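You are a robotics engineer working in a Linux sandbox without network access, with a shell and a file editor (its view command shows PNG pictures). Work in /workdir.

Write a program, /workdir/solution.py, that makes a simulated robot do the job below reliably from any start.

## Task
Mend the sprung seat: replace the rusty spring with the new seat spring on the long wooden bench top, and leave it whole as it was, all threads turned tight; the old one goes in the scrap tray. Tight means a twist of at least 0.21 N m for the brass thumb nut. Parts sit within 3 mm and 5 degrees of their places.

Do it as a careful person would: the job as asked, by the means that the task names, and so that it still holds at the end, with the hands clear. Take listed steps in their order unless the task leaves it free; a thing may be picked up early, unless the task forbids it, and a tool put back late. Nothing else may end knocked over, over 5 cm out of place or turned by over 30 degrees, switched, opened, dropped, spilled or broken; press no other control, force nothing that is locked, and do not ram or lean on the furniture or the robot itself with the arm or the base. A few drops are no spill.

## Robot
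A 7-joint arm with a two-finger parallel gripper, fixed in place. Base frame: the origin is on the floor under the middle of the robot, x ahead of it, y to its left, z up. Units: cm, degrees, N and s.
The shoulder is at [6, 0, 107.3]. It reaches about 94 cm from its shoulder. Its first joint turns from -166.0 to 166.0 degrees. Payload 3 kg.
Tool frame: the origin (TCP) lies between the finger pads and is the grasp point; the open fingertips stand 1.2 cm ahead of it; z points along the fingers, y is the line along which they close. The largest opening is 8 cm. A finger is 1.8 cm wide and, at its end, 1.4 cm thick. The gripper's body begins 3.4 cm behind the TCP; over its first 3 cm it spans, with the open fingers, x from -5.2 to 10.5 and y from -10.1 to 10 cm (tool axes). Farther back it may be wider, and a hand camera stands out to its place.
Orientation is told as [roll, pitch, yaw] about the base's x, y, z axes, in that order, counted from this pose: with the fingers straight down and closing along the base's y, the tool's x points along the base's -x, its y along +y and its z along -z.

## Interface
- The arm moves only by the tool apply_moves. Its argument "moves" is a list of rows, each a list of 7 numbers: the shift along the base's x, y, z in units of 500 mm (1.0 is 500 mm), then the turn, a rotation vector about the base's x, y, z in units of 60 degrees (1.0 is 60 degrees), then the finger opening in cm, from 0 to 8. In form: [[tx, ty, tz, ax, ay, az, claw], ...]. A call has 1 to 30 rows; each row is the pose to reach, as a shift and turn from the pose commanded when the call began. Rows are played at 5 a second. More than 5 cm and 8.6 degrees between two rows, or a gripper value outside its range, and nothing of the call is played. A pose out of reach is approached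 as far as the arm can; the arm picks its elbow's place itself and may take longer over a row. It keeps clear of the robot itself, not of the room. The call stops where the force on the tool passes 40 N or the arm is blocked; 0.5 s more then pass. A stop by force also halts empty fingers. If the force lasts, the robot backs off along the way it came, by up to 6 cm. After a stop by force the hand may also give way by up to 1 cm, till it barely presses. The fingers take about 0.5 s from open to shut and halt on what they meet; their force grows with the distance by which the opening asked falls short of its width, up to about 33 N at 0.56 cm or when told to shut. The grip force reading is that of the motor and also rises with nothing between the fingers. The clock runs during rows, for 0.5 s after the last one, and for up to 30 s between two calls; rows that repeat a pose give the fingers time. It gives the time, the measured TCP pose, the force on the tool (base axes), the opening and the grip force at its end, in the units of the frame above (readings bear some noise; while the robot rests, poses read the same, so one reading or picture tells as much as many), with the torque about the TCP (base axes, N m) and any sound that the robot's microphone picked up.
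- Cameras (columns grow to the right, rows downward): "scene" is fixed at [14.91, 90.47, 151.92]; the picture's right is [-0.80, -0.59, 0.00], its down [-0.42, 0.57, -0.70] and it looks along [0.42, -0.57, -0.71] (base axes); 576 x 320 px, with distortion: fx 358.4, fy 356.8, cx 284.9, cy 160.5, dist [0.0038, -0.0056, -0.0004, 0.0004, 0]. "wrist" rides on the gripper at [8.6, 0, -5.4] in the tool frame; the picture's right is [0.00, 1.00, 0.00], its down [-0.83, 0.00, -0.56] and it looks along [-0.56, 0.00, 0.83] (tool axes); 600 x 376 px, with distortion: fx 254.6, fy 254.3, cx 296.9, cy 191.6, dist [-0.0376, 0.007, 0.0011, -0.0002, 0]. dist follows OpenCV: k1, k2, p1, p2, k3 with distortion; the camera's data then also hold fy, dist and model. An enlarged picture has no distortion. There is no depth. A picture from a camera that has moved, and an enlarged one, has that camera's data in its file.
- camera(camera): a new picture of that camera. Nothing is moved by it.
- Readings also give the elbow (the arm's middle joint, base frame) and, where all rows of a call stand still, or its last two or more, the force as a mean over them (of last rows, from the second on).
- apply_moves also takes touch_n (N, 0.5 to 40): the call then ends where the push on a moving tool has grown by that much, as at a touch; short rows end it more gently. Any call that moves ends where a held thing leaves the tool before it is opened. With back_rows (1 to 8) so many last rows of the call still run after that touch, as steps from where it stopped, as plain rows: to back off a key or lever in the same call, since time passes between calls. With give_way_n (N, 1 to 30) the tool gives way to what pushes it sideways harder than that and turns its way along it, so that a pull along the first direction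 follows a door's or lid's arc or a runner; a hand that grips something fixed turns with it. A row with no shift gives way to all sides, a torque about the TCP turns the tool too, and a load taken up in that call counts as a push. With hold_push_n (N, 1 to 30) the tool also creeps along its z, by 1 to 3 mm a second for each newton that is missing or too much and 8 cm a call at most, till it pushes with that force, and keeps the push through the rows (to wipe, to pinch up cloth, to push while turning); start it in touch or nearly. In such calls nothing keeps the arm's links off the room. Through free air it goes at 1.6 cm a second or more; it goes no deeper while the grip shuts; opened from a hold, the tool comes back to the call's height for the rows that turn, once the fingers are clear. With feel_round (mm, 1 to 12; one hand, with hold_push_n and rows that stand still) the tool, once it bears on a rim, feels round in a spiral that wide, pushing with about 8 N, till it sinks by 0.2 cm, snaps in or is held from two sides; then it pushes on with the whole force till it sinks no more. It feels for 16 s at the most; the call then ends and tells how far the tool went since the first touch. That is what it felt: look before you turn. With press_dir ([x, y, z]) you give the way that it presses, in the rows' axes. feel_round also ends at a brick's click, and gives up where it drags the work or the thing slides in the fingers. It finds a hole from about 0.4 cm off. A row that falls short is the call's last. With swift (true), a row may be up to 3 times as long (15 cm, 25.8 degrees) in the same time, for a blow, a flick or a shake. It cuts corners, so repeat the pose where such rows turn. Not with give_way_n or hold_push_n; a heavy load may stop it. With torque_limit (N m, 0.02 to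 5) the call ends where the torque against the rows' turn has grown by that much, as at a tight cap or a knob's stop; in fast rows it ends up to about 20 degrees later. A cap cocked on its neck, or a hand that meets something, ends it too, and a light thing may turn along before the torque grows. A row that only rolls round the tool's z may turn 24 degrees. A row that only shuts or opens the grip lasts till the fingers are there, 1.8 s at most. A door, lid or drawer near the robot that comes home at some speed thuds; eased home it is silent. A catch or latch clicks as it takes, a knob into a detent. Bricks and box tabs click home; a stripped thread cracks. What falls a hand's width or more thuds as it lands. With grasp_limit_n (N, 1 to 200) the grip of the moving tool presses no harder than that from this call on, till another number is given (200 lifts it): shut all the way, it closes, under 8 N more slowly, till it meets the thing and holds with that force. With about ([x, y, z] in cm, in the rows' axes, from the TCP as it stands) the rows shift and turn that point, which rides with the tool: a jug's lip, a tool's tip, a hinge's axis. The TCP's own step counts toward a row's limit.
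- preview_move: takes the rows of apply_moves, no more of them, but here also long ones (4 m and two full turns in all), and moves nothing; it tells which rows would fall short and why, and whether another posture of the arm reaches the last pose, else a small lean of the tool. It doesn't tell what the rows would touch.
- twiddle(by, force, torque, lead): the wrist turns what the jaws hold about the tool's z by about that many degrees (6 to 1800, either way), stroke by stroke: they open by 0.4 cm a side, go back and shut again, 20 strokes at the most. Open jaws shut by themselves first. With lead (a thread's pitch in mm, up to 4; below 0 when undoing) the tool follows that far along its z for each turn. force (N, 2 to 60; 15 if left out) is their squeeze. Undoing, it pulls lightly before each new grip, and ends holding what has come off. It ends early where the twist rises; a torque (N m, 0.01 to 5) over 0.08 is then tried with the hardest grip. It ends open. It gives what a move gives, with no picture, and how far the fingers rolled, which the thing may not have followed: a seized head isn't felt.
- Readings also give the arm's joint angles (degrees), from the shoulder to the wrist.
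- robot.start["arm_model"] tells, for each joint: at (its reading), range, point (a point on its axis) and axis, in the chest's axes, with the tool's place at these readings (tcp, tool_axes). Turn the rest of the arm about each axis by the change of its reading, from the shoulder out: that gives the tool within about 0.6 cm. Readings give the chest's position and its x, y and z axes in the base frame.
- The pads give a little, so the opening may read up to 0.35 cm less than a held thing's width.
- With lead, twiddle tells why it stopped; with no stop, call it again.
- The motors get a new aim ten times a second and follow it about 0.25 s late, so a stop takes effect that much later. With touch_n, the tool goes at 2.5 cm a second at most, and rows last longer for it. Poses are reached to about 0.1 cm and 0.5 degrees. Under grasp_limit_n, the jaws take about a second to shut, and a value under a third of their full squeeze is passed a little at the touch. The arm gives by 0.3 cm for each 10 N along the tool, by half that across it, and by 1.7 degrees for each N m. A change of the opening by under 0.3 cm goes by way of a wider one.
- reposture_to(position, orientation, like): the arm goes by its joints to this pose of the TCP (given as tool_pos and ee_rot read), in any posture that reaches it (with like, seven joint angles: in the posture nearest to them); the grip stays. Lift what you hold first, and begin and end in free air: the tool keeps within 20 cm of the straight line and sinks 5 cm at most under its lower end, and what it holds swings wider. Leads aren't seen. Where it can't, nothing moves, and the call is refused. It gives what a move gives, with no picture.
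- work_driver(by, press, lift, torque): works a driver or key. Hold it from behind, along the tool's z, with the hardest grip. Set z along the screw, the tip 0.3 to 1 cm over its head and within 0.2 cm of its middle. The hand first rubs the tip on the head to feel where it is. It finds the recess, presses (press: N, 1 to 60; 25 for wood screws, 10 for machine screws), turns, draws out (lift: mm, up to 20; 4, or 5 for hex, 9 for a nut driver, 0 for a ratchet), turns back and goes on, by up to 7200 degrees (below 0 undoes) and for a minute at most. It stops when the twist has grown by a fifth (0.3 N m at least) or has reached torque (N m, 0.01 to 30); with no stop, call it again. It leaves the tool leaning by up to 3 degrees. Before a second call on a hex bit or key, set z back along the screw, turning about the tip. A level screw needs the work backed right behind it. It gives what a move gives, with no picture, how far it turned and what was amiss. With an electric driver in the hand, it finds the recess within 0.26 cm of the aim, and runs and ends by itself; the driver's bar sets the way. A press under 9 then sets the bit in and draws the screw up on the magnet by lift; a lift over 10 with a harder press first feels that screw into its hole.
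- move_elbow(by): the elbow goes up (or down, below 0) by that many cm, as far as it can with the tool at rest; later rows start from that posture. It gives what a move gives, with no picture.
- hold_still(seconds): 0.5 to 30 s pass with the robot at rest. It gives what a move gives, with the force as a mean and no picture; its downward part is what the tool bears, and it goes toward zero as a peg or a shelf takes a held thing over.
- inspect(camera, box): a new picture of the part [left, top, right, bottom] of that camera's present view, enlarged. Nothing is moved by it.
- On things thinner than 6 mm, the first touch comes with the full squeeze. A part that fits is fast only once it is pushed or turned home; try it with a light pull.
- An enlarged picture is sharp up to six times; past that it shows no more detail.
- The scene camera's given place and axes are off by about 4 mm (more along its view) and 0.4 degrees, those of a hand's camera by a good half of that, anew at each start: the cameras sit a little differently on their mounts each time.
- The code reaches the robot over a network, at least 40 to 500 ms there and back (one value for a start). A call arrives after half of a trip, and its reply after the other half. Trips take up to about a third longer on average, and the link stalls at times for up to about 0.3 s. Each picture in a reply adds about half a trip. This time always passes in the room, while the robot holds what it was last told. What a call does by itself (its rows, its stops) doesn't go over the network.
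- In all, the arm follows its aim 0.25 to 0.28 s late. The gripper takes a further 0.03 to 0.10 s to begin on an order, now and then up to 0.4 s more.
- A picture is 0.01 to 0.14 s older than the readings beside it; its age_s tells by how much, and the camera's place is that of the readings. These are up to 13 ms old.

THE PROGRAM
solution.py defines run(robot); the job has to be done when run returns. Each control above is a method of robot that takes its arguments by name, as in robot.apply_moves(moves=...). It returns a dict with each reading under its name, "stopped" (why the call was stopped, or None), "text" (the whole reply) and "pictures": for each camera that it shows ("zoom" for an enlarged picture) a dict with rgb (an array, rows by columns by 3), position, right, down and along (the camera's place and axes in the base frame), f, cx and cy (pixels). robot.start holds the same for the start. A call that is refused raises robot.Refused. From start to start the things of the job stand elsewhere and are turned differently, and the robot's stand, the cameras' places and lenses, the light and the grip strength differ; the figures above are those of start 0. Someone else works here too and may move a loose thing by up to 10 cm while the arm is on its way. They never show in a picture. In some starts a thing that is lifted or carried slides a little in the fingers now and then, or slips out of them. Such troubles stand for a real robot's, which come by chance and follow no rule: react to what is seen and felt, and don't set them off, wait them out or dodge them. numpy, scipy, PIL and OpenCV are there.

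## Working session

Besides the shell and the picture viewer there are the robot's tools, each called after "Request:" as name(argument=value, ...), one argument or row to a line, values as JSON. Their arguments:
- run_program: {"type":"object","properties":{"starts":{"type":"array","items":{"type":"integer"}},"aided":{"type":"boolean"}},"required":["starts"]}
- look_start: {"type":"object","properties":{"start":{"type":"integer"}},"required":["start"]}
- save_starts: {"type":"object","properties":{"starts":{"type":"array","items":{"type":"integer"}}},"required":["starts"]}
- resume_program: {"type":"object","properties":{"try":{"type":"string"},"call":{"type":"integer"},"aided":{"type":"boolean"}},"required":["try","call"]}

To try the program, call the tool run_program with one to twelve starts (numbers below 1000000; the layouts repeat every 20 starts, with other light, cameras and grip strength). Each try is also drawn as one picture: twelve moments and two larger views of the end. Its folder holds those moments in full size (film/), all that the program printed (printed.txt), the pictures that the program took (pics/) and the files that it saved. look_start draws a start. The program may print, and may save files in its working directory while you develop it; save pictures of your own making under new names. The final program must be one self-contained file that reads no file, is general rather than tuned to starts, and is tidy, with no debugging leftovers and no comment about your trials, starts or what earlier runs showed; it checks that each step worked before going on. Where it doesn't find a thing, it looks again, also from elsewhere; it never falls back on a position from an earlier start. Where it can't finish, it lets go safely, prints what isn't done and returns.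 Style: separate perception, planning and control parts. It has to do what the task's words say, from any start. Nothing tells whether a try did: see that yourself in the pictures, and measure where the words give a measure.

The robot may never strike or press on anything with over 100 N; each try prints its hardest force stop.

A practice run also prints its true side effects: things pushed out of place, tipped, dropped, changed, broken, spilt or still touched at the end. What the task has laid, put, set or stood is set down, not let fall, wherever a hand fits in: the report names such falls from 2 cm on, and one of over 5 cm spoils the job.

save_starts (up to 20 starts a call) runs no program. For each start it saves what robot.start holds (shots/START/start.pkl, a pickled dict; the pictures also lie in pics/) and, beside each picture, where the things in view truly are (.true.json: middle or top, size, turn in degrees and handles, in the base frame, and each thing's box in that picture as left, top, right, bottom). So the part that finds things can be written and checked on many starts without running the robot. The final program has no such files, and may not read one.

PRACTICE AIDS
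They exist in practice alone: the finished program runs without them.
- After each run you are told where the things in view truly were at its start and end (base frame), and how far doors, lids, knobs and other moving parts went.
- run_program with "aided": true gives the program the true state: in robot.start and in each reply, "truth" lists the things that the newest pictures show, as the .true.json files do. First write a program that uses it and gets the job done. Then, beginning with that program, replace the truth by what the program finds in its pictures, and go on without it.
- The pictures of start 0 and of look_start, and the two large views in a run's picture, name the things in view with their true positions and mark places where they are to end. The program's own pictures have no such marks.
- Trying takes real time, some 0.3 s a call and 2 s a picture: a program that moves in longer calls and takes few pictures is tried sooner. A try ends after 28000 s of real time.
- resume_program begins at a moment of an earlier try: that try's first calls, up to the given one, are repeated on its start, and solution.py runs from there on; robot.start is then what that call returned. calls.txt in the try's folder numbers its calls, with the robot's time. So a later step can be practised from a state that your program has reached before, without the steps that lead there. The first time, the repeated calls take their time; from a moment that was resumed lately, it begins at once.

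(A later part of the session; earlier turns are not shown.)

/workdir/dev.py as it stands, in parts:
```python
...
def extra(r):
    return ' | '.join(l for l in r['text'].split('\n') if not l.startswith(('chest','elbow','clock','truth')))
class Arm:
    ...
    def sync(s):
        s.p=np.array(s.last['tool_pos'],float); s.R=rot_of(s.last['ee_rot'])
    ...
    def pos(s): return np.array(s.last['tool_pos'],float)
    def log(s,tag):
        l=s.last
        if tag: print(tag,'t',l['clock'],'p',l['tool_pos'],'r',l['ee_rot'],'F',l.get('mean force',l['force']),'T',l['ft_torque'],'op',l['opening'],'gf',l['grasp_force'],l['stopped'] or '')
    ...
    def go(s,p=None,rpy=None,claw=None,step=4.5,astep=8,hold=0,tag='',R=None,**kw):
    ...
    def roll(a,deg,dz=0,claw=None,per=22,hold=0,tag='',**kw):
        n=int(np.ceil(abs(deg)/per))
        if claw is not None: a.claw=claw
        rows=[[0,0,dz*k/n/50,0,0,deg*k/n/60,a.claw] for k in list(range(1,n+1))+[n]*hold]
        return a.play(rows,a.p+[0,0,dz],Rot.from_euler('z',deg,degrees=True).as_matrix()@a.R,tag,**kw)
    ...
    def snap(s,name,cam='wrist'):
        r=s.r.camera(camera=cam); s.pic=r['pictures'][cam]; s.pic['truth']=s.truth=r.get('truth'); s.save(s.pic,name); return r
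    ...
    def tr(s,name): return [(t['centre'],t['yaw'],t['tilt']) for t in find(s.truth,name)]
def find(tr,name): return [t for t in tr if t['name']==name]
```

Request:
resume_program(
  try="runs/008_start1",
  call=132,
  aided=true,
)

```text
start 1: the program ran to its end; ended at 313 s after 82 calls; force stops 1, the hardest at 40 N; side effects: none; picture: runs/010_start1/film.png
truly, at the start (base frame, cm): sprung seat middle [60.4, 9.4, 80.4], turned -86.0 degrees; seat spring middle [59.8, 17.9, 82.1], turned -86.0 degrees; seat spring middle [72.8, 35.8, 76.5], turned 115.0 degrees; seat spring middle [61.0, 1.0, 82.1], turned -86.0 degrees; mounting bar middle [60.4, 9.4, 86.2], turned -86.0 degrees; brass thumb nut middle [59.8, 17.9, 86.0], turned -86.0 degrees; brass thumb nut middle [61.0, 1.0, 86.0], turned -86.0 degrees; rusty spring middle [60.4, 9.4, 82.1], turned -86.0 degrees; scrap tray top [64.7, -19.3, 74.4], turned -58.0 degrees; tension spring middle [44.7, 16.5, 74.9], turned -103.0 degrees
truly, at the end (base frame, cm): sprung seat middle [60.3, 9.4, 80.4], turned -86.0 degrees; seat spring middle [59.7, 17.9, 82.1], turned -86.0 degrees; seat spring middle [72.8, 35.8, 76.5], turned 115.0 degrees; seat spring middle [60.9, 1.0, 82.1], turned -86.0 degrees; mounting bar middle [60.4, 9.4, 86.2], turned -86.0 degrees; brass thumb nut middle [39.5, 88.2, 75.6], turned 110.0 degrees; brass thumb nut middle [41.4, 29.4, 74.9], turned -158.0 degrees; rusty spring middle [64.6, -19.3, 76.9], turned -86.0 degrees; scrap tray top [64.7, -19.3, 74.4], turned -58.0 degrees; tension spring middle [44.7, 16.5, 74.9], turned -103.0 degrees; leaflet middle [88.8, 5.5, 87.3], turned -95.0 degrees; scrap tray middle [64.7, -19.3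, 75.2], turned -58.0 degrees
.3] r [0.2, 0.2, 130.7] F [0.2, 0.27, 0.7] T [-0.01, -0.01, 0.1] op 0.73 gf 41.1 
([39.5, 88.2, 75.6], 110.0, 90) [([60.3, 9.4, 80.4], -86.0, 0)]
tight t 296.6 p [59.76, 17.91, 87.3] r [0.2, 0.2, 127.8] F [-0.27, -0.3, 0.2] T [0.02, 0.02, 0.03] op 0.73 gf 41.2 
([39.5, 88.2, 75.6], 110.0, 90) [([60.3, 9.4, 80.4], -86.0, 0)]
tight t 298.1 p [59.75, 17.9, 87.28] r [0.1, 0.1, 124.6] F [0.24, 0.11, -0.01] T [0.05, -0.05, 0.0] op 0.73 gf 41.2 
([39.5, 88.2, 75.6], 110.0, 90) [([60.3, 9.4, 80.4], -86.0, 0)]
tight t 299.5 p [59.75, 17.9, 87.28] r [0.1, 0.1, 121.8] F [-0.12, -0.14, 0.17] T [0.01, -0.04, 0.1] op 0.73 gf 40.8 
([39.5, 88.2, 75.6], 110.0, 90) [([60.3, 9.4, 80.4], -86.0, 0)]
tight t 301.0 p [59.74, 17.9, 87.28] r [0.1, 0.1, 118.7] F [0.03, -0.19, -0.16] T [-0.02, 0.03, -0.03] op 0.73 gf 41.1 
([39.5, 88.2, 75.6], 110.0, 90) [([60.3, 9.4, 80.4], -86.0, 0)]
tight t 302.4 p [59.74, 17.9, 87.28] r [0.1, 0.1, 115.5] F [-0.06, -0.11, 0.07] T [0.04, 0.01, -0.01] op 0.73 gf 41.5 
([39.5, 88.2, 75.6], 110.0, 90) [([60.3, 9.4, 80.4], -86.0, 0)]
tight t 303.9 p [59.75, 17.88, 87.28] r [0.1, 0.1, 112.5] F [-0.08, 0.19, -0.25] T [0.01, 0.04, 0.02] op 0.73 gf 41.0 
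([39.5, 88.2, 75.6], 110.0, 90) [([60.3, 9.4, 80.4], -86.0, 0)]
tight t 305.4 p [59.74, 17.88, 87.28] r [0.1, 0.1, 109.7] F [0.01, 0.07, 0.2] T [0.04, 0.01, 0.06] op 0.73 gf 40.9 
([39.5, 88.2, 75.6], 110.0, 90) [([60.3, 9.4, 80.4], -86.0, 0)]
tight t 306.8 p [59.73, 17.9, 87.28] r [0.0, 0.1, 106.6] F [2.43, -1.28, -0.09] T [0.01, 0.01, 0.07] op 0.73 gf 40.9 
([39.5, 88.2, 75.6], 110.0, 90) [([60.3, 9.4, 80.4], -86.0, 0)]
tight t 308.3 p [59.73, 17.92, 87.28] r [0.1, 0.4, 103.7] F [2.7, -0.63, -0.04] T [-0.02, -0.02, 0.11] op 0.73 gf 41.2 
([39.5, 88.2, 75.6], 110.0, 90) [([60.3, 9.4, 80.4], -86.0, 0)]
tight t 309.8 p [59.72, 17.93, 87.28] r [0.0, 0.4, 100.8] F [2.7, -0.99, 0.13] T [0.04, -0.03, 0.15] op 0.71 gf 41.1 
([39.5, 88.2, 75.6], 110.0, 90) [([60.3, 9.4, 80.4], -86.0, 0)]
tight t 311.2 p [59.72, 17.96, 87.31] r [0.0, 0.4, 97.6] F [0.39, -0.07, 0.4] T [-0.02, -0.01, 0.07] op 0.71 gf 41.0 
([39.5, 88.2, 75.6], 110.0, 90) [([60.3, 9.4, 80.4], -86.0, 0)]
tool_pos: [59.72, 17.96, 87.31] | ee_rot: [0.0, 0.4, 97.6] | force: [0.5, -0.1, -0.3] | mean force: [0.39, -0.07, 0.4] | ft_torque: [-0.02, -0.01, 0.07] | opening: 0.71 | grasp_force: 41.0 | joint angles: [-6.7, 22.2, 25.1, 123.5, -16.0, 37.4, -68.0] | joints allow a turn about the tool's z of: [200.0, -170.0] | stops so far: 1, the hardest at 40 N
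```

```bash
cd /workdir; sed 's/; the commanded.*//; s/stopped in row/STOP/; s/the force on the tool changed by as much as was asked/touch/' runs/010_start1/printed.txt | head -32 | cut -c1-190
```

```text
grip t 233.9 p [41.07, -4.58, 76.13] r [0.1, 0.0, 4.1] F [-0.29, 0.05, 0.58] T [-0.03, 0.02, -0.04] op 3.29 gf 41.1 
up t 236.1 p [41.32, -4.58, 90.01] r [0.1, 0.1, 4.1] F [-0.4, 0.4, -5.1] T [0.0, -0.01, 0.0] op 3.29 gf 40.9 
over t 238.4 p [60.33, 9.43, 90.15] r [0.1, 0.1, 4.1] F [0.3, -0.3, -4.6] T [0.01, -0.01, 0.02] op 3.29 gf 41.0 
[([60.6, 9.4, 89.6], -87.0, 0)]
at[0.35, 0] t 239.7 p [60.65, 9.47, 89.52] r [0.1, 0.1, 4.1] F [-0.12, 0.08, -4.71] T [0.0, 0.05, 0.03] op 3.29 gf 41.5 
down t 241.6 p [60.52, 9.4, 88.83] r [0.0, 0.1, 4.1] F [-0.7, -1.0, -3.2] T [0.11, 0.07, -0.02] op 3.29 gf 41.1 STOP 6: touch
[([60.8, 9.4, 88.3], -87.0, 0)] [([60.3, 9.4, 80.4], -86.0, 0)]
at[0.22, 0] t 243.8 p [60.54, 9.4, 89.39] r [0.1, 0.1, 4.1] F [-0.41, -0.16, -4.51] T [0.01, -0.03, -0.01] op 3.29 gf 40.5 
down t 245.4 p [60.49, 9.3, 88.82] r [0.0, 0.1, 4.1] F [-0.7, -0.3, -2.8] T [-0.16, 0.04, -0.03] op 3.29 gf 41.0 STOP 5: touch
[([60.8, 9.3, 88.3], -87.0, 0)] [([60.3, 9.4, 80.4], -86.0, 0)]
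at[0, 0.2] t 247.6 p [60.27, 9.71, 89.4] r [0.1, 0.1, 4.1] F [-0.2, -0.34, -4.51] T [0.02, 0.01, -0.01] op 3.29 gf 40.9 
down t 249.4 p [60.28, 9.7, 88.83] r [0.0, 0.1, 4.1] F [-0.4, 0.2, -2.2] T [0.16, 0.05, 0.08] op 3.29 gf 41.3 STOP 6: touch
[([60.5, 9.7, 88.3], -87.0, 0)] [([60.3, 9.4, 80.4], -86.0, 0)]
at[0.12, 0] t 251.6 p [60.4, 9.38, 89.35] r [0.1, 0.1, 4.1] F [0.14, -0.32, -4.51] T [-0.04, 0.03, -0.03] op 3.29 gf 41.0 
down t 253.4 p [60.38, 9.36, 88.82] r [0.0, 0.1, 4.1] F [-1.2, 0.5, -1.6] T [0.11, 0.04, 0.03] op 3.29 gf 40.7 STOP 6: touch
[([60.7, 9.4, 88.3], -87.0, 0)] [([60.3, 9.4, 80.4], -86.0, 0)]
at[0, 0] t 255.7 p [60.3, 9.43, 89.35] r [0.1, 0.1, 4.1] F [0.19, -0.03, -4.65] T [-0.03, 0.05, 0.0] op 3.29 gf 40.7 
down t 259.4 p [60.2, 9.42, 86.69] r [0.0, 0.0, 4.2] F [-1.0, -0.3, -2.3] T [-0.18, -0.01, 0.03] op 3.29 gf 41.1 STOP 16: touch
[([60.4, 9.4, 86.2], -86.0, 0)] [([60.3, 9.4, 80.4], -86.0, 0)]
grip t 267.5 p [41.51, 23.31, 75.62] r [0.3, 0.2, -0.3] F [-0.01, -0.09, -0.06] T [-0.04, 0.0, -0.01] op 3.14 gf 40.6 
up t 269.8 p [41.6, 23.41, 90.17] r [0.3, 0.2, -0.3] F [-0.1, -0.4, -0.6] T [-0.01, 0.0, -0.01] op 3.14 gf 40.7 
over t 272.0 p [59.68, 17.84, 89.94] r [0.2, 0.0, -0.2] F [0.6, 0.8, -0.4] T [-0.02, -0.01, 0.01] op 3.14 gf 40.6 
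[([59.6, 17.8, 89.2], -94.0, 0), ([41.4, 29.4, 74.9], -158.0, 0)]
at[0.3, 0] t 273.5 p [59.99, 17.82, 88.65] r [0.2, 0.0, -0.2] F [-0.02, -0.05, -1.08] T [0.02, 0.02, 0.01] op 3.14 gf 41.3 
down t 274.9 p [60.02, 17.86, 88.34] r [0.2, 0.0, -0.2] F [-0.2, 0.8, 0.7] T [0.07, 0.04, 0.01] op 3.14 gf 41.2 STOP 4: touch
([59.9, 17.9, 87.6], -94.0, 0) [([60.3, 9.4, 80.4], -86.0, 0)]
at[0.2, 0] t 276.9 p [59.9, 17.93, 88.72] r [0.2, 0.0, -0.2] F [0.09, -0.43, -0.84] T [0.03, -0.02, 0.02] op 3.14 gf 40.8 
down t 279.1 p [59.85, 17.93, 87.46] r [0.2, 0.0, -0.2] F [0.1, 0.0, -0.9] T [-0.03, 0.02, -0.01] op 3.14 gf 41.2 STOP 8: touch
([59.7, 17.9, 86.7], -94.0, 0) [([60.3, 9.4, 80.4], -86.0, 0)]
at[0, 0.15] t 281.5 p [59.7, 17.99, 88.74] r [0.2, 0.0, -0.2] F [0.05, -0.25, -0.52] T [0.04, 0.04, -0.03] op 3.14 gf 40.9 
down t 282.8 p [59.73, 18.0, 88.33] r [0.2, 0.0, -0.2] F [-0.1, -0.5, 0.9] T [0.01, 0.0, 0.01] op 3.14 gf 41.2 STOP 4: touch
([59.6, 18.0, 87.6], -94.0, 0) [([60.3, 9.4, 80.4], -86.0, 0)]
```

```bash
cd /workdir; sed 's/; the commanded.*//; s/stopped in row/STOP/; s/the force on the tool changed by as much as was asked/touch/' runs/010_start1/printed.txt | sed -n 33,42p | cut -c1-250; sed -n '183,196p' runs/010_start1/calls.txt | tr '\n' ';'
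```

```text
at[0, 0] t 284.9 p [59.7, 18.02, 88.66] r [0.2, 0.0, -0.2] F [0.1, 0.26, -0.84] T [-0.03, 0.01, -0.02] op 3.14 gf 41.0 
down t 286.2 p [59.69, 18.0, 88.35] r [0.2, 0.0, -0.2] F [-0.8, -0.4, 0.5] T [0.01, -0.01, 0.02] op 3.14 gf 40.6 STOP 4: touch
([59.6, 18.0, 87.6], -94.0, 0) [([60.3, 9.4, 80.4], -86.0, 0)]
in t 293.5 p [59.76, 17.91, 87.3] r [0.2, 0.2, 133.3] F [0.2, 2.1, 1.1] T [0.03, -0.02, 0.08] op 0.73 gf 41.4 STOP 4: the torque grew by the amount asked
([39.5, 88.2, 75.6], 110.0, 90) [([60.3, 9.4, 80.4], -86.0, 0)]
tight t 295.0 p [59.76, 17.91, 87.3] r [0.2, 0.2, 130.7] F [0.2, 0.27, 0.7] T [-0.01, -0.01, 0.1] op 0.73 gf 41.1 
([39.5, 88.2, 75.6], 110.0, 90) [([60.3, 9.4, 80.4], -86.0, 0)]
tight t 296.6 p [59.76, 17.91, 87.3] r [0.2, 0.2, 127.8] F [-0.27, -0.3, 0.2] T [0.02, 0.02, 0.03] op 0.73 gf 41.2 
([39.5, 88.2, 75.6], 110.0, 90) [([60.3, 9.4, 80.4], -86.0, 0)]
tight t 298.1 p [59.75, 17.9, 87.28] r [0.1, 0.1, 124.6] F [0.24, 0.11, -0.01] T [0.05, -0.05, 0.0] op 0.73 gf 41.2 
183 287.5 s apply_moves;184 288.4 s apply_moves;185 290.8 s apply_moves;186 292.0 s apply_moves;187 293.5 s apply_moves;188 293.6 s camera;189 295.0 s apply_moves;190 295.2 s camera;191 296.6 s apply_moves;192 296.7 s camera;193 298.1 s apply_moves;194 298.1 s camera;195 299.5 s apply_moves;196 299.6 s camera;
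```

View /workdir/runs/010_start1/film.png

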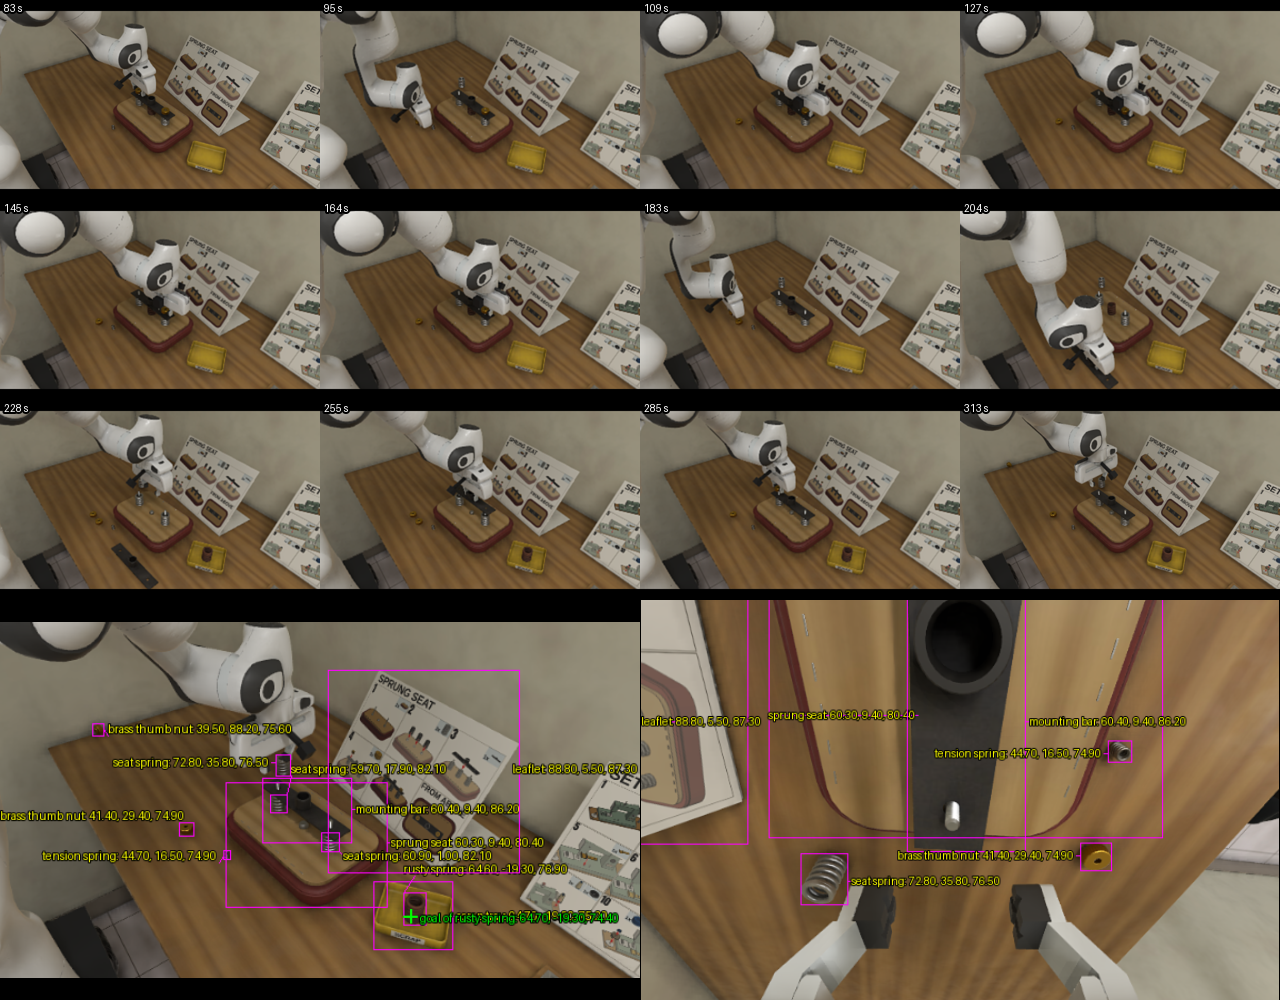

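```bash
cd /workdir; cat dev.py > solution.py; cat >> solution.py <<'EOF'
def run(robot):
    a=Arm(robot); s=np.array([59.7,17.9,0]); a.log('start')
    for off in([.25,0.1],[-.15,-.2],[0,.15]):
        a.go([s[0]+1,s[1],89.5],step=1)
        a.go([s[0]+off[0],s[1]+off[1],88.7],step=1,hold=2,tag='at%s'%off)
        a.go(a.p-[0,0,2],step=.2,touch_n=4,tag='down')
        if a.pos[2]>88:
            r=a.go(hold=10,hold_push_n=5,feel_round=3,tag='feel'); print([l for l in r['text'].split('\n')][-3:])
        a.snap('s'); print(a.tr('brass thumb nut')[0],a.tr('sprung seat'))
        if off!=[0,.15]: a.go([*a.p[:2],88.7],step=.5)
    assert a.pos[2]<87.7
    a.go(claw=4.4,hold=1); a.go(s+[0,0,87.35],step=1); a.roll(190)
    for k in range(10):
        a.go(claw=0,hold=1)
        r=a.roll(-285,dz=-0.125*285/360,hold=2,torque_limit=0.15,per=22 if k<6 else 10,tag='in'); 
        if r['stopped']: break
        a.go(claw=4.4); a.roll(285)
    a.snap('s'); print(a.tr('brass thumb nut')[0],a.tr('sprung seat'))
    for k in range(10):
        r=a.roll(-2,hold=3,tag='tight'); a.snap('s'); print(a.tr('brass thumb nut')[0],a.tr('sprung seat')[0][1])
        if abs(r['ft_torque'][2])>.55: break
    print(extra(r))
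    a.go(claw=4.6,hold=1); a.go(a.p+[0,0,5])
EOF
cat > show.sh <<'EOF'
#!/bin/bash
d=$(ls -d runs/*_start* | tail -1); [ -n "$3" ] && d=$3
sed 's/; the commanded.*//; s/stopped in row/STOP/; s/the force on the tool changed by as much as was asked/touch/' $d/printed.txt | sed -n "${1:-1},${2:-60}p" | cut -c1-260
EOF
chmod +x show.sh
```

```text
(no output)
```

Request:
resume_program(
  try="runs/010_start1",
  call=182,
  aided=true,
)

```text
start 1: the program crashed; ended at 303 s after 15 calls; force stops 0; side effects: none; picture: runs/011_start1/film.png
truly, at the start (base frame, cm): sprung seat middle [60.4, 9.4, 80.4], turned -86.0 degrees; seat spring middle [59.8, 17.9, 82.1], turned -86.0 degrees; seat spring middle [72.8, 35.8, 76.5], turned 115.0 degrees; seat spring middle [61.0, 1.0, 82.1], turned -86.0 degrees; mounting bar middle [60.4, 9.4, 86.2], turned -86.0 degrees; brass thumb nut middle [59.8, 17.9, 86.0], turned -86.0 degrees; brass thumb nut middle [61.0, 1.0, 86.0], turned -86.0 degrees; rusty spring middle [60.4, 9.4, 82.1], turned -86.0 degrees; scrap tray top [64.7, -19.3, 74.4], turned -58.0 degrees; tension spring middle [44.7, 16.5, 74.9], turned -103.0 degrees
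truly, at the end (base frame, cm): sprung seat middle [60.3, 9.4, 80.4], turned -86.0 degrees; seat spring middle [59.7, 17.9, 82.1], turned -86.0 degrees; seat spring middle [72.8, 35.8, 76.5], turned 115.0 degrees; seat spring middle [60.9, 0.9, 82.1], turned -86.0 degrees; mounting bar middle [60.4, 9.4, 86.2], turned -86.0 degrees; brass thumb nut middle [41.4, 23.3, 74.9], turned -94.0 degrees; brass thumb nut middle [41.4, 29.4, 74.9], turned -158.0 degrees; rusty spring middle [64.6, -19.3, 76.9], turned -86.0 degrees; scrap tray top [64.7, -19.3, 74.4], turned -58.0 degrees; tension spring middle [44.7, 16.5, 74.9], turned -103.0 degrees; leaflet middle [88.8, 5.5, 87.3], turned -95.0 degrees; scrap tray middle [64.7, -19.3, 75.2], turned -58.0 degrees
start t 285.6 p [59.72, 18.03, 88.65] r [0.0, 0.1, -0.1] F [-0.1, -0.5, 0.5] T [-0.03, -0.01, -0.02] op 0.0 gf 30.3 
at[0.25, 0.1] t 288.0 p [59.87, 17.95, 88.64] r [0.0, 0.1, -0.1] F [-0.18, -0.09, 0.38] T [0.02, 0.02, 0.03] op 0.0 gf 30.3 
down t 289.1 p [59.88, 17.95, 88.64] r [0.0, 0.1, -0.1] F [0.3, -0.8, 0.8] T [0.02, 0.0, -0.02] op 0.0 gf 30.6 stopped in row 2: the force on the tool changed by as much as was asked; the commanded pose now lies on the row's line, as far along as the tool got
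feel t 292.4 p [59.64, 17.9, 87.95] r [0.0, 0.1, -0.1] F [-1.21, -0.41, 3.64] T [0.01, 0.0, 0.02] op 0.0 gf 30.1 stopped in row 11: it sank and bears again, or is held from two sides; the commanded pose is now the measured one
['chest axes: [[1.0, 0.0, 0.0], [0.0, 1.0, 0.0], [0.0, 0.0, 1.0]]', 'stops so far: 1, the hardest at 40 N', 'stopped in row 11: it sank and bears again, or is held from two sides; the commanded pose is now the measured one']
([41.4, 23.3, 74.9], -94.0, 0) [([60.3, 9.4, 80.4], -86.0, 0)]
at[-0.15, -0.2] t 295.8 p [59.63, 17.75, 88.66] r [0.0, 0.1, -0.1] F [-0.17, 0.01, -0.35] T [0.01, 0.0, 0.0] op 0.0 gf 31.3 
down t 297.5 p [59.61, 17.71, 87.95] r [0.0, 0.1, -0.1] F [-0.4, -0.2, -0.5] T [-0.04, 0.0, 0.0] op 0.0 gf 31.2 stopped in row 6: the force on the tool changed by as much as was asked; the commanded pose now lies on the row's line, as far along as the tool got
([41.4, 23.3, 74.9], -94.0, 0) [([60.3, 9.4, 80.4], -86.0, 0)]
at[0, 0.15] t 301.1 p [59.62, 17.98, 88.64] r [0.0, 0.1, -0.1] F [0.07, 0.04, -0.03] T [0.0, 0.0, 0.0] op 0.0 gf 31.2 
down t 302.8 p [59.64, 17.99, 87.94] r [0.0, 0.1, -0.1] F [-0.6, -0.2, 0.3] T [0.0, 0.02, -0.02] op 0.0 gf 30.2 stopped in row 6: the force on the tool changed by as much as was asked; the commanded pose now lies on the row's line, as far along as the tool got
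([41.4, 23.3, 74.9], -94.0, 0) [([60.3, 9.4, 80.4], -86.0, 0)]
Traceback (most recent call last):
  File "solution.py", line 70, in run
    assert a.pos[2]<87.7
           ^^^^^^^^^^^^^
AssertionError
```

```bash
cd /workdir; ./show.sh 1 24
```

```text
start t 285.6 p [59.72, 18.03, 88.65] r [0.0, 0.1, -0.1] F [-0.1, -0.5, 0.5] T [-0.03, -0.01, -0.02] op 0.0 gf 30.3 
at[0.25, 0.1] t 288.0 p [59.87, 17.95, 88.64] r [0.0, 0.1, -0.1] F [-0.18, -0.09, 0.38] T [0.02, 0.02, 0.03] op 0.0 gf 30.3 
down t 289.1 p [59.88, 17.95, 88.64] r [0.0, 0.1, -0.1] F [0.3, -0.8, 0.8] T [0.02, 0.0, -0.02] op 0.0 gf 30.6 STOP 2: touch
feel t 292.4 p [59.64, 17.9, 87.95] r [0.0, 0.1, -0.1] F [-1.21, -0.41, 3.64] T [0.01, 0.0, 0.02] op 0.0 gf 30.1 STOP 11: it sank and bears again, or is held from two sides
['chest axes: [[1.0, 0.0, 0.0], [0.0, 1.0, 0.0], [0.0, 0.0, 1.0]]', 'stops so far: 1, the hardest at 40 N', 'STOP 11: it sank and bears again, or is held from two sides
([41.4, 23.3, 74.9], -94.0, 0) [([60.3, 9.4, 80.4], -86.0, 0)]
at[-0.15, -0.2] t 295.8 p [59.63, 17.75, 88.66] r [0.0, 0.1, -0.1] F [-0.17, 0.01, -0.35] T [0.01, 0.0, 0.0] op 0.0 gf 31.3 
down t 297.5 p [59.61, 17.71, 87.95] r [0.0, 0.1, -0.1] F [-0.4, -0.2, -0.5] T [-0.04, 0.0, 0.0] op 0.0 gf 31.2 STOP 6: touch
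([41.4, 23.3, 74.9], -94.0, 0) [([60.3, 9.4, 80.4], -86.0, 0)]
at[0, 0.15] t 301.1 p [59.62, 17.98, 88.64] r [0.0, 0.1, -0.1] F [0.07, 0.04, -0.03] T [0.0, 0.0, 0.0] op 0.0 gf 31.2 
down t 302.8 p [59.64, 17.99, 87.94] r [0.0, 0.1, -0.1] F [-0.6, -0.2, 0.3] T [0.0, 0.02, -0.02] op 0.0 gf 30.2 STOP 6: touch
([41.4, 23.3, 74.9], -94.0, 0) [([60.3, 9.4, 80.4], -86.0, 0)]
Traceback (most recent call last):
  File "solution.py", line 70, in run
    assert a.pos[2]<87.7
           ^^^^^^^^^^^^^
AssertionError
```

```bash
cd /workdir; cat dev.py > solution.py; cat >> solution.py <<'EOF'
def run(robot):
    a=Arm(robot); tr=robot.start['truth']
    s=np.array(find(tr,'brass thumb nut')[0]['centre']); s[2]=0
    a.go(s+[0,0,92],[0,0,0],4.6,hold=1); a.go(s+[0,0,86.6],step=2,hold=1); a.roll(-95)
    a.go(claw=0,hold=1,grasp_limit_n=200)
    for k in range(5): a.roll(2,hold=3,tag='break')
    for k in range(10):
        a.go(claw=0,hold=1)
        a.roll(285-10*(k==0),dz=0.125*285/360,hold=2,torque_limit=0.8)
        if k>=7:
            p=a.p.copy()
            if not a.go(a.p+[0,0,2.0],step=.3,hold=2,tag='pull',touch_n=7)['stopped']: break
            a.go(p)
        a.go(claw=4.4); a.roll(-285)
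    a.roll(-190)
    for off in([.25,0.1],[-.15,-.2],[0,.15]):
        a.go([s[0]+1,s[1],89.5],step=1)
        a.go([s[0]+off[0],s[1]+off[1],88.7],step=1,hold=2)
        a.go(a.p-[0,0,2],step=.2,touch_n=5,tag='down')
        if a.pos[2]>88:
            r=a.go(hold=10,hold_push_n=5,feel_round=3,tag='feel')
        a.snap('s'); print(a.tr('brass thumb nut')[0],a.tr('sprung seat'))
        if off!=[0,.15]: a.go([*a.p[:2],88.7],step=.5)
    assert a.pos[2]<87.7
    a.go(claw=4.4,hold=1); a.go(s+[0,0,87.35],step=1); a.roll(190)
    for k in range(10):
        a.go(claw=0,hold=1)
        r=a.roll(-285,dz=-0.125*285/360,hold=2,torque_limit=0.15,per=22 if k<6 else 10,tag='in'); 
        if r['stopped']: break
        a.go(claw=4.4); a.roll(285)
    a.snap('s'); print(a.tr('brass thumb nut')[0],a.tr('sprung seat'))
    for k in range(16):
        r=a.roll(-3,hold=3); a.snap('s'); print(r['ee_rot'][2],r['ft_torque'][2],a.tr('brass thumb nut')[0][1],a.tr('sprung seat')[0][1],[l for l in r['text'].split('\n') if 'ound' in l or 'orque' in l][1:])
    a.go(claw=4.6,hold=1); a.go(a.p+[0,0,5])
EOF
```

```text
(no output)
```

Request:
run_program(
  starts=[3],
  aided=true,
)

```text
start 3: the program crashed; ended at 194 s after 87 calls; force stops 0; side effects: seat nut0 is still touched; picture: runs/012_start3/film.png
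truly, at the start (base frame, cm): sprung seat middle [59.5, 15.5, 80.4], turned -93.0 degrees; seat spring middle [59.9, 24.0, 82.1], turned -93.0 degrees; seat spring middle [50.6, 39.5, 76.5], turned 180.0 degrees; seat spring middle [59.1, 7.1, 82.1], turned -93.0 degrees; mounting bar middle [59.5, 15.5, 86.2], turned -93.0 degrees; brass thumb nut middle [59.9, 24.0, 86.0], turned -93.0 degrees; brass thumb nut middle [59.1, 7.1, 86.0], turned -93.0 degrees; rusty spring middle [59.5, 15.5, 82.1], turned -93.0 degrees; scrap tray top [55.3, -11.8, 74.4], turned -122.0 degrees; tension spring middle [39.7, 21.5, 74.9], turned -103.0 degrees
truly, at the end (base frame, cm): sprung seat middle [59.4, 15.5, 80.4], turned -93.0 degrees; seat spring middle [59.8, 24.0, 82.1], turned -93.0 degrees; seat spring middle [50.6, 39.5, 76.5], turned 180.0 degrees; seat spring middle [59.0, 7.0, 82.1], turned -93.0 degrees; mounting bar middle [59.4, 15.5, 86.2], turned -93.0 degrees; brass thumb nut middle [59.8, 24.0, 86.2], turned -80.0 degrees; brass thumb nut middle [59.0, 7.0, 86.0], turned -93.0 degrees; rusty spring middle [59.4, 15.5, 82.1], turned -93.0 degrees; scrap tray top [55.3, -11.8, 74.4], turned -122.0 degrees; tension spring middle [39.7, 21.5, 74.9], turned -103.0 degrees; leaflet middle [87.5, 19.7, 87.3], turned -92.0 degrees; scrap tray middle [55.3, -11.8, 75.2], turned -122.0 degrees
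8.1 stopped in row 11: it sank and bears again, or is held from two sides; the commanded pose is now the measured one
([59.9, 24.0, 86.7], -164.0, 0) [([59.5, 15.5, 80.4], -93.0, 0)]
down t 123.7 p [59.94, 24.13, 88.21] r [0.0, 0.2, -0.1] F [-0.8, -0.9, -0.3] T [-0.02, 0.01, -0.02] op 3.06 gf 37.6 stopped in row 4: the force on the tool changed by as much as was asked; the commanded pose now lies on the row's line, as far along as the tool got
feel t 127.4 p [59.92, 24.03, 87.4] r [-0.1, 0.2, -0.1] F [0.53, -1.38, 2.36] T [-0.01, 0.01, 0.0] op 3.06 gf 37.8 stopped in row 11: it sank and bears again, or is held from two sides; the commanded pose is now the measured one
([59.8, 24.0, 86.7], -164.0, 0) [([59.4, 15.6, 80.4], -93.0, 0)]
in t 138.1 p [59.84, 24.14, 87.23] r [-0.2, 0.3, -95.4] F [-4.11, 1.4, 0.16] T [-0.04, -0.01, -0.04] op 3.11 gf 38.6 
in t 148.3 p [59.82, 24.07, 87.14] r [0.0, 0.2, -95.2] F [-3.02, 1.7, 0.16] T [-0.02, -0.02, -0.01] op 3.05 gf 37.6 
in t 158.0 p [59.84, 24.08, 87.09] r [0.0, 0.1, -95.3] F [-3.35, 0.98, 1.72] T [-0.06, 0.01, -0.03] op 3.16 gf 37.5 
in t 168.2 p [59.83, 24.12, 86.98] r [-0.2, 0.0, -95.5] F [-2.49, 1.2, -0.12] T [-0.01, -0.02, 0.03] op 3.06 gf 38.0 
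in t 178.0 p [59.83, 24.06, 86.86] r [0.0, 0.2, -95.1] F [-1.25, 0.64, 2.03] T [0.0, -0.02, -0.04] op 3.18 gf 37.8 
in t 187.8 p [59.83, 24.0, 86.79] r [0.1, 0.2, -95.2] F [-1.4, -0.19, 2.57] T [0.05, 0.18, 0.02] op 3.1 gf 37.9 
Traceback (most recent call last):
  File "solution.py", line 87, in run
    r=a.roll(-285,dz=-0.125*285/360,hold=2,torque_limit=0.15,per=22 if k<6 else 10,tag='in');
  File "solution.py", line 44, in roll
    return a.play(rows,a.p+[0,0,dz],Rot.from_euler('z',deg,degrees=True).as_matrix()@a.R,tag,**kw)
           ~~~~~~^^^^^^^^^^^^^^^^^^^^^^^^^^^^^^^^^^^^^^^^^^^^^^^^^^^^^^^^^^^^^^^^^^^^^^^^^^^^^^^^^
  File "solution.py", line 18, in play
    s.last=s.r.apply_moves(moves=[[float(v) for v in r] for r in rows],**kw)
           ~~~~~~~~~~~~~~~^^^^^^^^^^^^^^^^^^^^^^^^^^^^^^^^^^^^^^^^^^^^^^^^^^
Refused: the rows must be a list of 1 to 30 entries
```

```bash
cd /workdir; ./show.sh 1 22
```

```text
break t 8.6 p [59.9, 23.94, 86.62] r [0.1, 0.1, -93.0] F [0.04, -0.07, 0.76] T [-0.06, 0.24, 0.01] op 3.12 gf 37.9 
break t 10.2 p [59.9, 23.94, 86.62] r [0.0, 0.1, -91.1] F [0.0, 0.41, 0.61] T [-0.02, -0.16, -0.02] op 3.12 gf 37.8 
break t 11.8 p [59.9, 23.94, 86.63] r [0.0, 0.1, -89.1] F [0.0, 0.28, 0.67] T [-0.07, 0.18, 0.03] op 3.12 gf 38.1 
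break t 13.4 p [59.91, 23.94, 86.63] r [0.0, 0.1, -87.1] F [0.29, -0.13, 0.47] T [0.05, 0.19, 0.02] op 3.12 gf 38.1 
break t 15.0 p [59.91, 23.94, 86.63] r [0.0, 0.1, -85.1] F [1.03, -0.15, 0.0] T [-0.04, 0.15, 0.02] op 3.12 gf 37.2 
pull t 93.6 p [59.94, 24.03, 89.42] r [0.1, 0.2, -169.9] F [-0.38, 0.42, -0.86] T [0.04, 0.0, -0.01] op 3.06 gf 37.9 
down t 101.2 p [60.16, 24.1, 88.24] r [-0.1, -0.2, -0.1] F [-0.1, 0.0, 0.3] T [-0.02, 0.02, 0.01] op 3.06 gf 37.9 STOP 5: touch
feel t 105.0 p [60.02, 24.03, 87.39] r [0.0, 0.1, -0.1] F [-0.98, 0.1, 2.08] T [0.0, 0.0, 0.0] op 3.06 gf 37.9 STOP 11: it sank and bears again, or is held from two sides
([59.9, 24.0, 86.7], -164.0, 0) [([59.5, 15.5, 80.4], -93.0, 0)]
down t 111.4 p [59.78, 23.75, 88.25] r [0.0, 0.2, -0.1] F [0.3, 0.1, -0.1] T [0.01, 0.02, 0.01] op 3.06 gf 38.0 STOP 5: touch
feel t 117.2 p [60.0, 24.02, 87.37] r [-0.1, 0.2, -0.1] F [-0.55, 0.15, 3.23] T [0.01, 0.02, 0.0] op 3.06 gf 38.1 STOP 11: it sank and bears again, or is held from two sides
([59.9, 24.0, 86.7], -164.0, 0) [([59.5, 15.5, 80.4], -93.0, 0)]
down t 123.7 p [59.94, 24.13, 88.21] r [0.0, 0.2, -0.1] F [-0.8, -0.9, -0.3] T [-0.02, 0.01, -0.02] op 3.06 gf 37.6 STOP 4: touch
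feel t 127.4 p [59.92, 24.03, 87.4] r [-0.1, 0.2, -0.1] F [0.53, -1.38, 2.36] T [-0.01, 0.01, 0.0] op 3.06 gf 37.8 STOP 11: it sank and bears again, or is held from two sides
([59.8, 24.0, 86.7], -164.0, 0) [([59.4, 15.6, 80.4], -93.0, 0)]
in t 138.1 p [59.84, 24.14, 87.23] r [-0.2, 0.3, -95.4] F [-4.11, 1.4, 0.16] T [-0.04, -0.01, -0.04] op 3.11 gf 38.6 
in t 148.3 p [59.82, 24.07, 87.14] r [0.0, 0.2, -95.2] F [-3.02, 1.7, 0.16] T [-0.02, -0.02, -0.01] op 3.05 gf 37.6 
in t 158.0 p [59.84, 24.08, 87.09] r [0.0, 0.1, -95.3] F [-3.35, 0.98, 1.72] T [-0.06, 0.01, -0.03] op 3.16 gf 37.5 
in t 168.2 p [59.83, 24.12, 86.98] r [-0.2, 0.0, -95.5] F [-2.49, 1.2, -0.12] T [-0.01, -0.02, 0.03] op 3.06 gf 38.0 
in t 178.0 p [59.83, 24.06, 86.86] r [0.0, 0.2, -95.1] F [-1.25, 0.64, 2.03] T [0.0, -0.02, -0.04] op 3.18 gf 37.8 
in t 187.8 p [59.83, 24.0, 86.79] r [0.1, 0.2, -95.2] F [-1.4, -0.19, 2.57] T [0.05, 0.18, 0.02] op 3.1 gf 37.9 
Traceback (most recent call last):
```

```bash
cd /workdir; cat dev.py > solution.py; cat >> solution.py <<'EOF'
def run(robot):
    a=Arm(robot); tr=robot.start['truth']
    s=np.array(find(tr,'brass thumb nut')[0]['centre']); s[2]=0
    def st(r):
        a.snap('s'); print(r['ee_rot'][2],r['ft_torque'][2],a.tr('brass thumb nut')[0][1],a.tr('sprung seat')[0][1],(r['stopped'] or '')[:45],[l for l in r['text'].split('\n') if 'ound' in l or 'orque' in l[4:] and 'stop' not in l])
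    a.go(s+[0,0,92],[0,0,0],4.6,hold=1); a.go(s+[0,0,86.6],step=2,hold=1)
    st(a.go(claw=0,hold=1,grasp_limit_n=200))
    st(a.roll(180,dz=.06,hold=1))
    st(a.roll(-260,dz=-.06,hold=2,torque_limit=0.15,per=20))
    for k in range(14):
        st(a.roll(-4,hold=3))
    a.go(claw=4.6,hold=1); a.go(a.p+[0,0,5])
EOF
```

```text
(no output)
```

Request:
run_program(
  starts=[3],
  aided=true,
)

```text
start 3: the program ran to its end; ended at 44 s after 38 calls; force stops 0; side effects: none; picture: runs/013_start3/film.png
truly, at the start (base frame, cm): sprung seat middle [59.5, 15.5, 80.4], turned -93.0 degrees; seat spring middle [59.9, 24.0, 82.1], turned -93.0 degrees; seat spring middle [50.6, 39.5, 76.5], turned 180.0 degrees; seat spring middle [59.1, 7.1, 82.1], turned -93.0 degrees; mounting bar middle [59.5, 15.5, 86.2], turned -93.0 degrees; brass thumb nut middle [59.9, 24.0, 86.0], turned -93.0 degrees; brass thumb nut middle [59.1, 7.1, 86.0], turned -93.0 degrees; rusty spring middle [59.5, 15.5, 82.1], turned -93.0 degrees; scrap tray top [55.3, -11.8, 74.4], turned -122.0 degrees; tension spring middle [39.7, 21.5, 74.9], turned -103.0 degrees
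truly, at the end (base frame, cm): sprung seat middle [59.4, 15.5, 80.4], turned -93.0 degrees; seat spring middle [59.9, 24.0, 82.1], turned -93.0 degrees; seat spring middle [50.6, 39.5, 76.5], turned 180.0 degrees; seat spring middle [59.0, 7.0, 82.1], turned -93.0 degrees; mounting bar middle [59.4, 15.5, 86.2], turned -93.0 degrees; brass thumb nut middle [59.9, 24.0, 86.0], turned -128.0 degrees; brass thumb nut middle [59.0, 7.0, 86.0], turned -93.0 degrees; rusty spring middle [59.4, 15.5, 82.1], turned -93.0 degrees; scrap tray top [55.3, -11.8, 74.4], turned -122.0 degrees; tension spring middle [39.7, 21.5, 74.9], turned -103.0 degrees; leaflet middle [87.5, 19.7, 87.3], turned -92.0 degrees; scrap tray middle [55.3, -11.8, 75.2], turned -122.0 degrees
0.1 -0.01 -93.0 -93.0  ['ft_torque: [-0.11, 0.09, -0.01]']
-179.9 0.02 87.0 -93.0  ['ft_torque: [0.0, 0.03, 0.02]']
-10.8 0.16 -116.0 -93.0 stopped in row 12: the torque grew by the amo ['ft_torque: [0.14, 0.01, 0.16]']
-14.6 0.13 -119.0 -93.0  ['ft_torque: [0.03, -0.13, 0.13]']
-18.5 0.17 -123.0 -93.0  ['ft_torque: [0.2, -0.16, 0.17]']
-22.5 0.44 -126.0 -93.0  ['ft_torque: [-0.3, 0.2, 0.44]']
-26.6 0.38 -126.0 -93.0  ['ft_torque: [-0.17, 0.17, 0.38]']
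-30.5 0.25 -127.0 -93.0  ['ft_torque: [-0.15, 0.16, 0.25]']
-34.5 0.25 -127.0 -93.0  ['ft_torque: [0.13, -0.08, 0.25]']
-38.6 0.13 -127.0 -93.0  ['ft_torque: [-0.12, -0.05, 0.13]']
-42.9 0.08 -127.0 -93.0  ['ft_torque: [-0.18, 0.16, 0.08]']
-47.1 -0.04 -127.0 -93.0  ['ft_torque: [0.12, -0.05, -0.04]']
-51.1 0.21 -127.0 -93.0  ['ft_torque: [-0.07, 0.09, 0.21]']
-54.2 0.44 -127.0 -93.0  ['ft_torque: [-0.03, -0.01, 0.44]']
-58.5 0.35 -128.0 -93.0  ['ft_torque: [0.07, -0.16, 0.35]']
-62.5 0.22 -128.0 -93.0  ['ft_torque: [0.01, -0.14, 0.22]']
-66.9 0.26 -128.0 -93.0  ['ft_torque: [-0.01, 0.03, 0.26]']
```

```bash
cd /workdir; cat dev.py > solution.py; cat >> solution.py <<'EOF'
def run(robot):
    a=Arm(robot); tr=robot.start['truth']
    s=np.array(find(tr,'brass thumb nut')[0]['centre']); s[2]=0; y0=find(tr,'brass thumb nut')[0]['yaw']
    def st(r,tag=''):
        a.snap('s'); print(tag,r['ee_rot'][2],r['ft_torque'][2],'gf',r['grasp_force'],'nut',a.tr('brass thumb nut')[0][1]-y0,'seat',a.tr('sprung seat')[0][1]-y0,(r['stopped'] or '')[11:45])
    a.go(s+[0,0,92],[0,0,0],4.6,hold=1); a.go(s+[0,0,86.6],step=2,hold=1)
    a.go(claw=0,hold=1,grasp_limit_n=200)
    a.roll(40,hold=1)
    for lim in(.1,.15,.2,.25,.3,.35,.45):
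        a.go(claw=4.4); a.go(s+[0,0,86.6],[0,0,60],astep=8); a.go(claw=0,hold=1)
        st(a.roll(-56,hold=2,torque_limit=lim,per=2),lim)
    a.go(claw=4.4); a.go(s+[0,0,86.6],[0,0,0],astep=8); a.go(claw=0,hold=1)
    for k in range(3): st(a.roll(3,hold=2),'undo')
    st(a.roll(70,hold=1),'undo')
    a.last=r=robot.twiddle(by=180,force=30,torque=.3,lead=1.25); a.sync(); print(extra(r)[-330:]); st(r)
    a.go(a.p+[0,0,5],claw=5)
EOF
```

```text
(no output)
```

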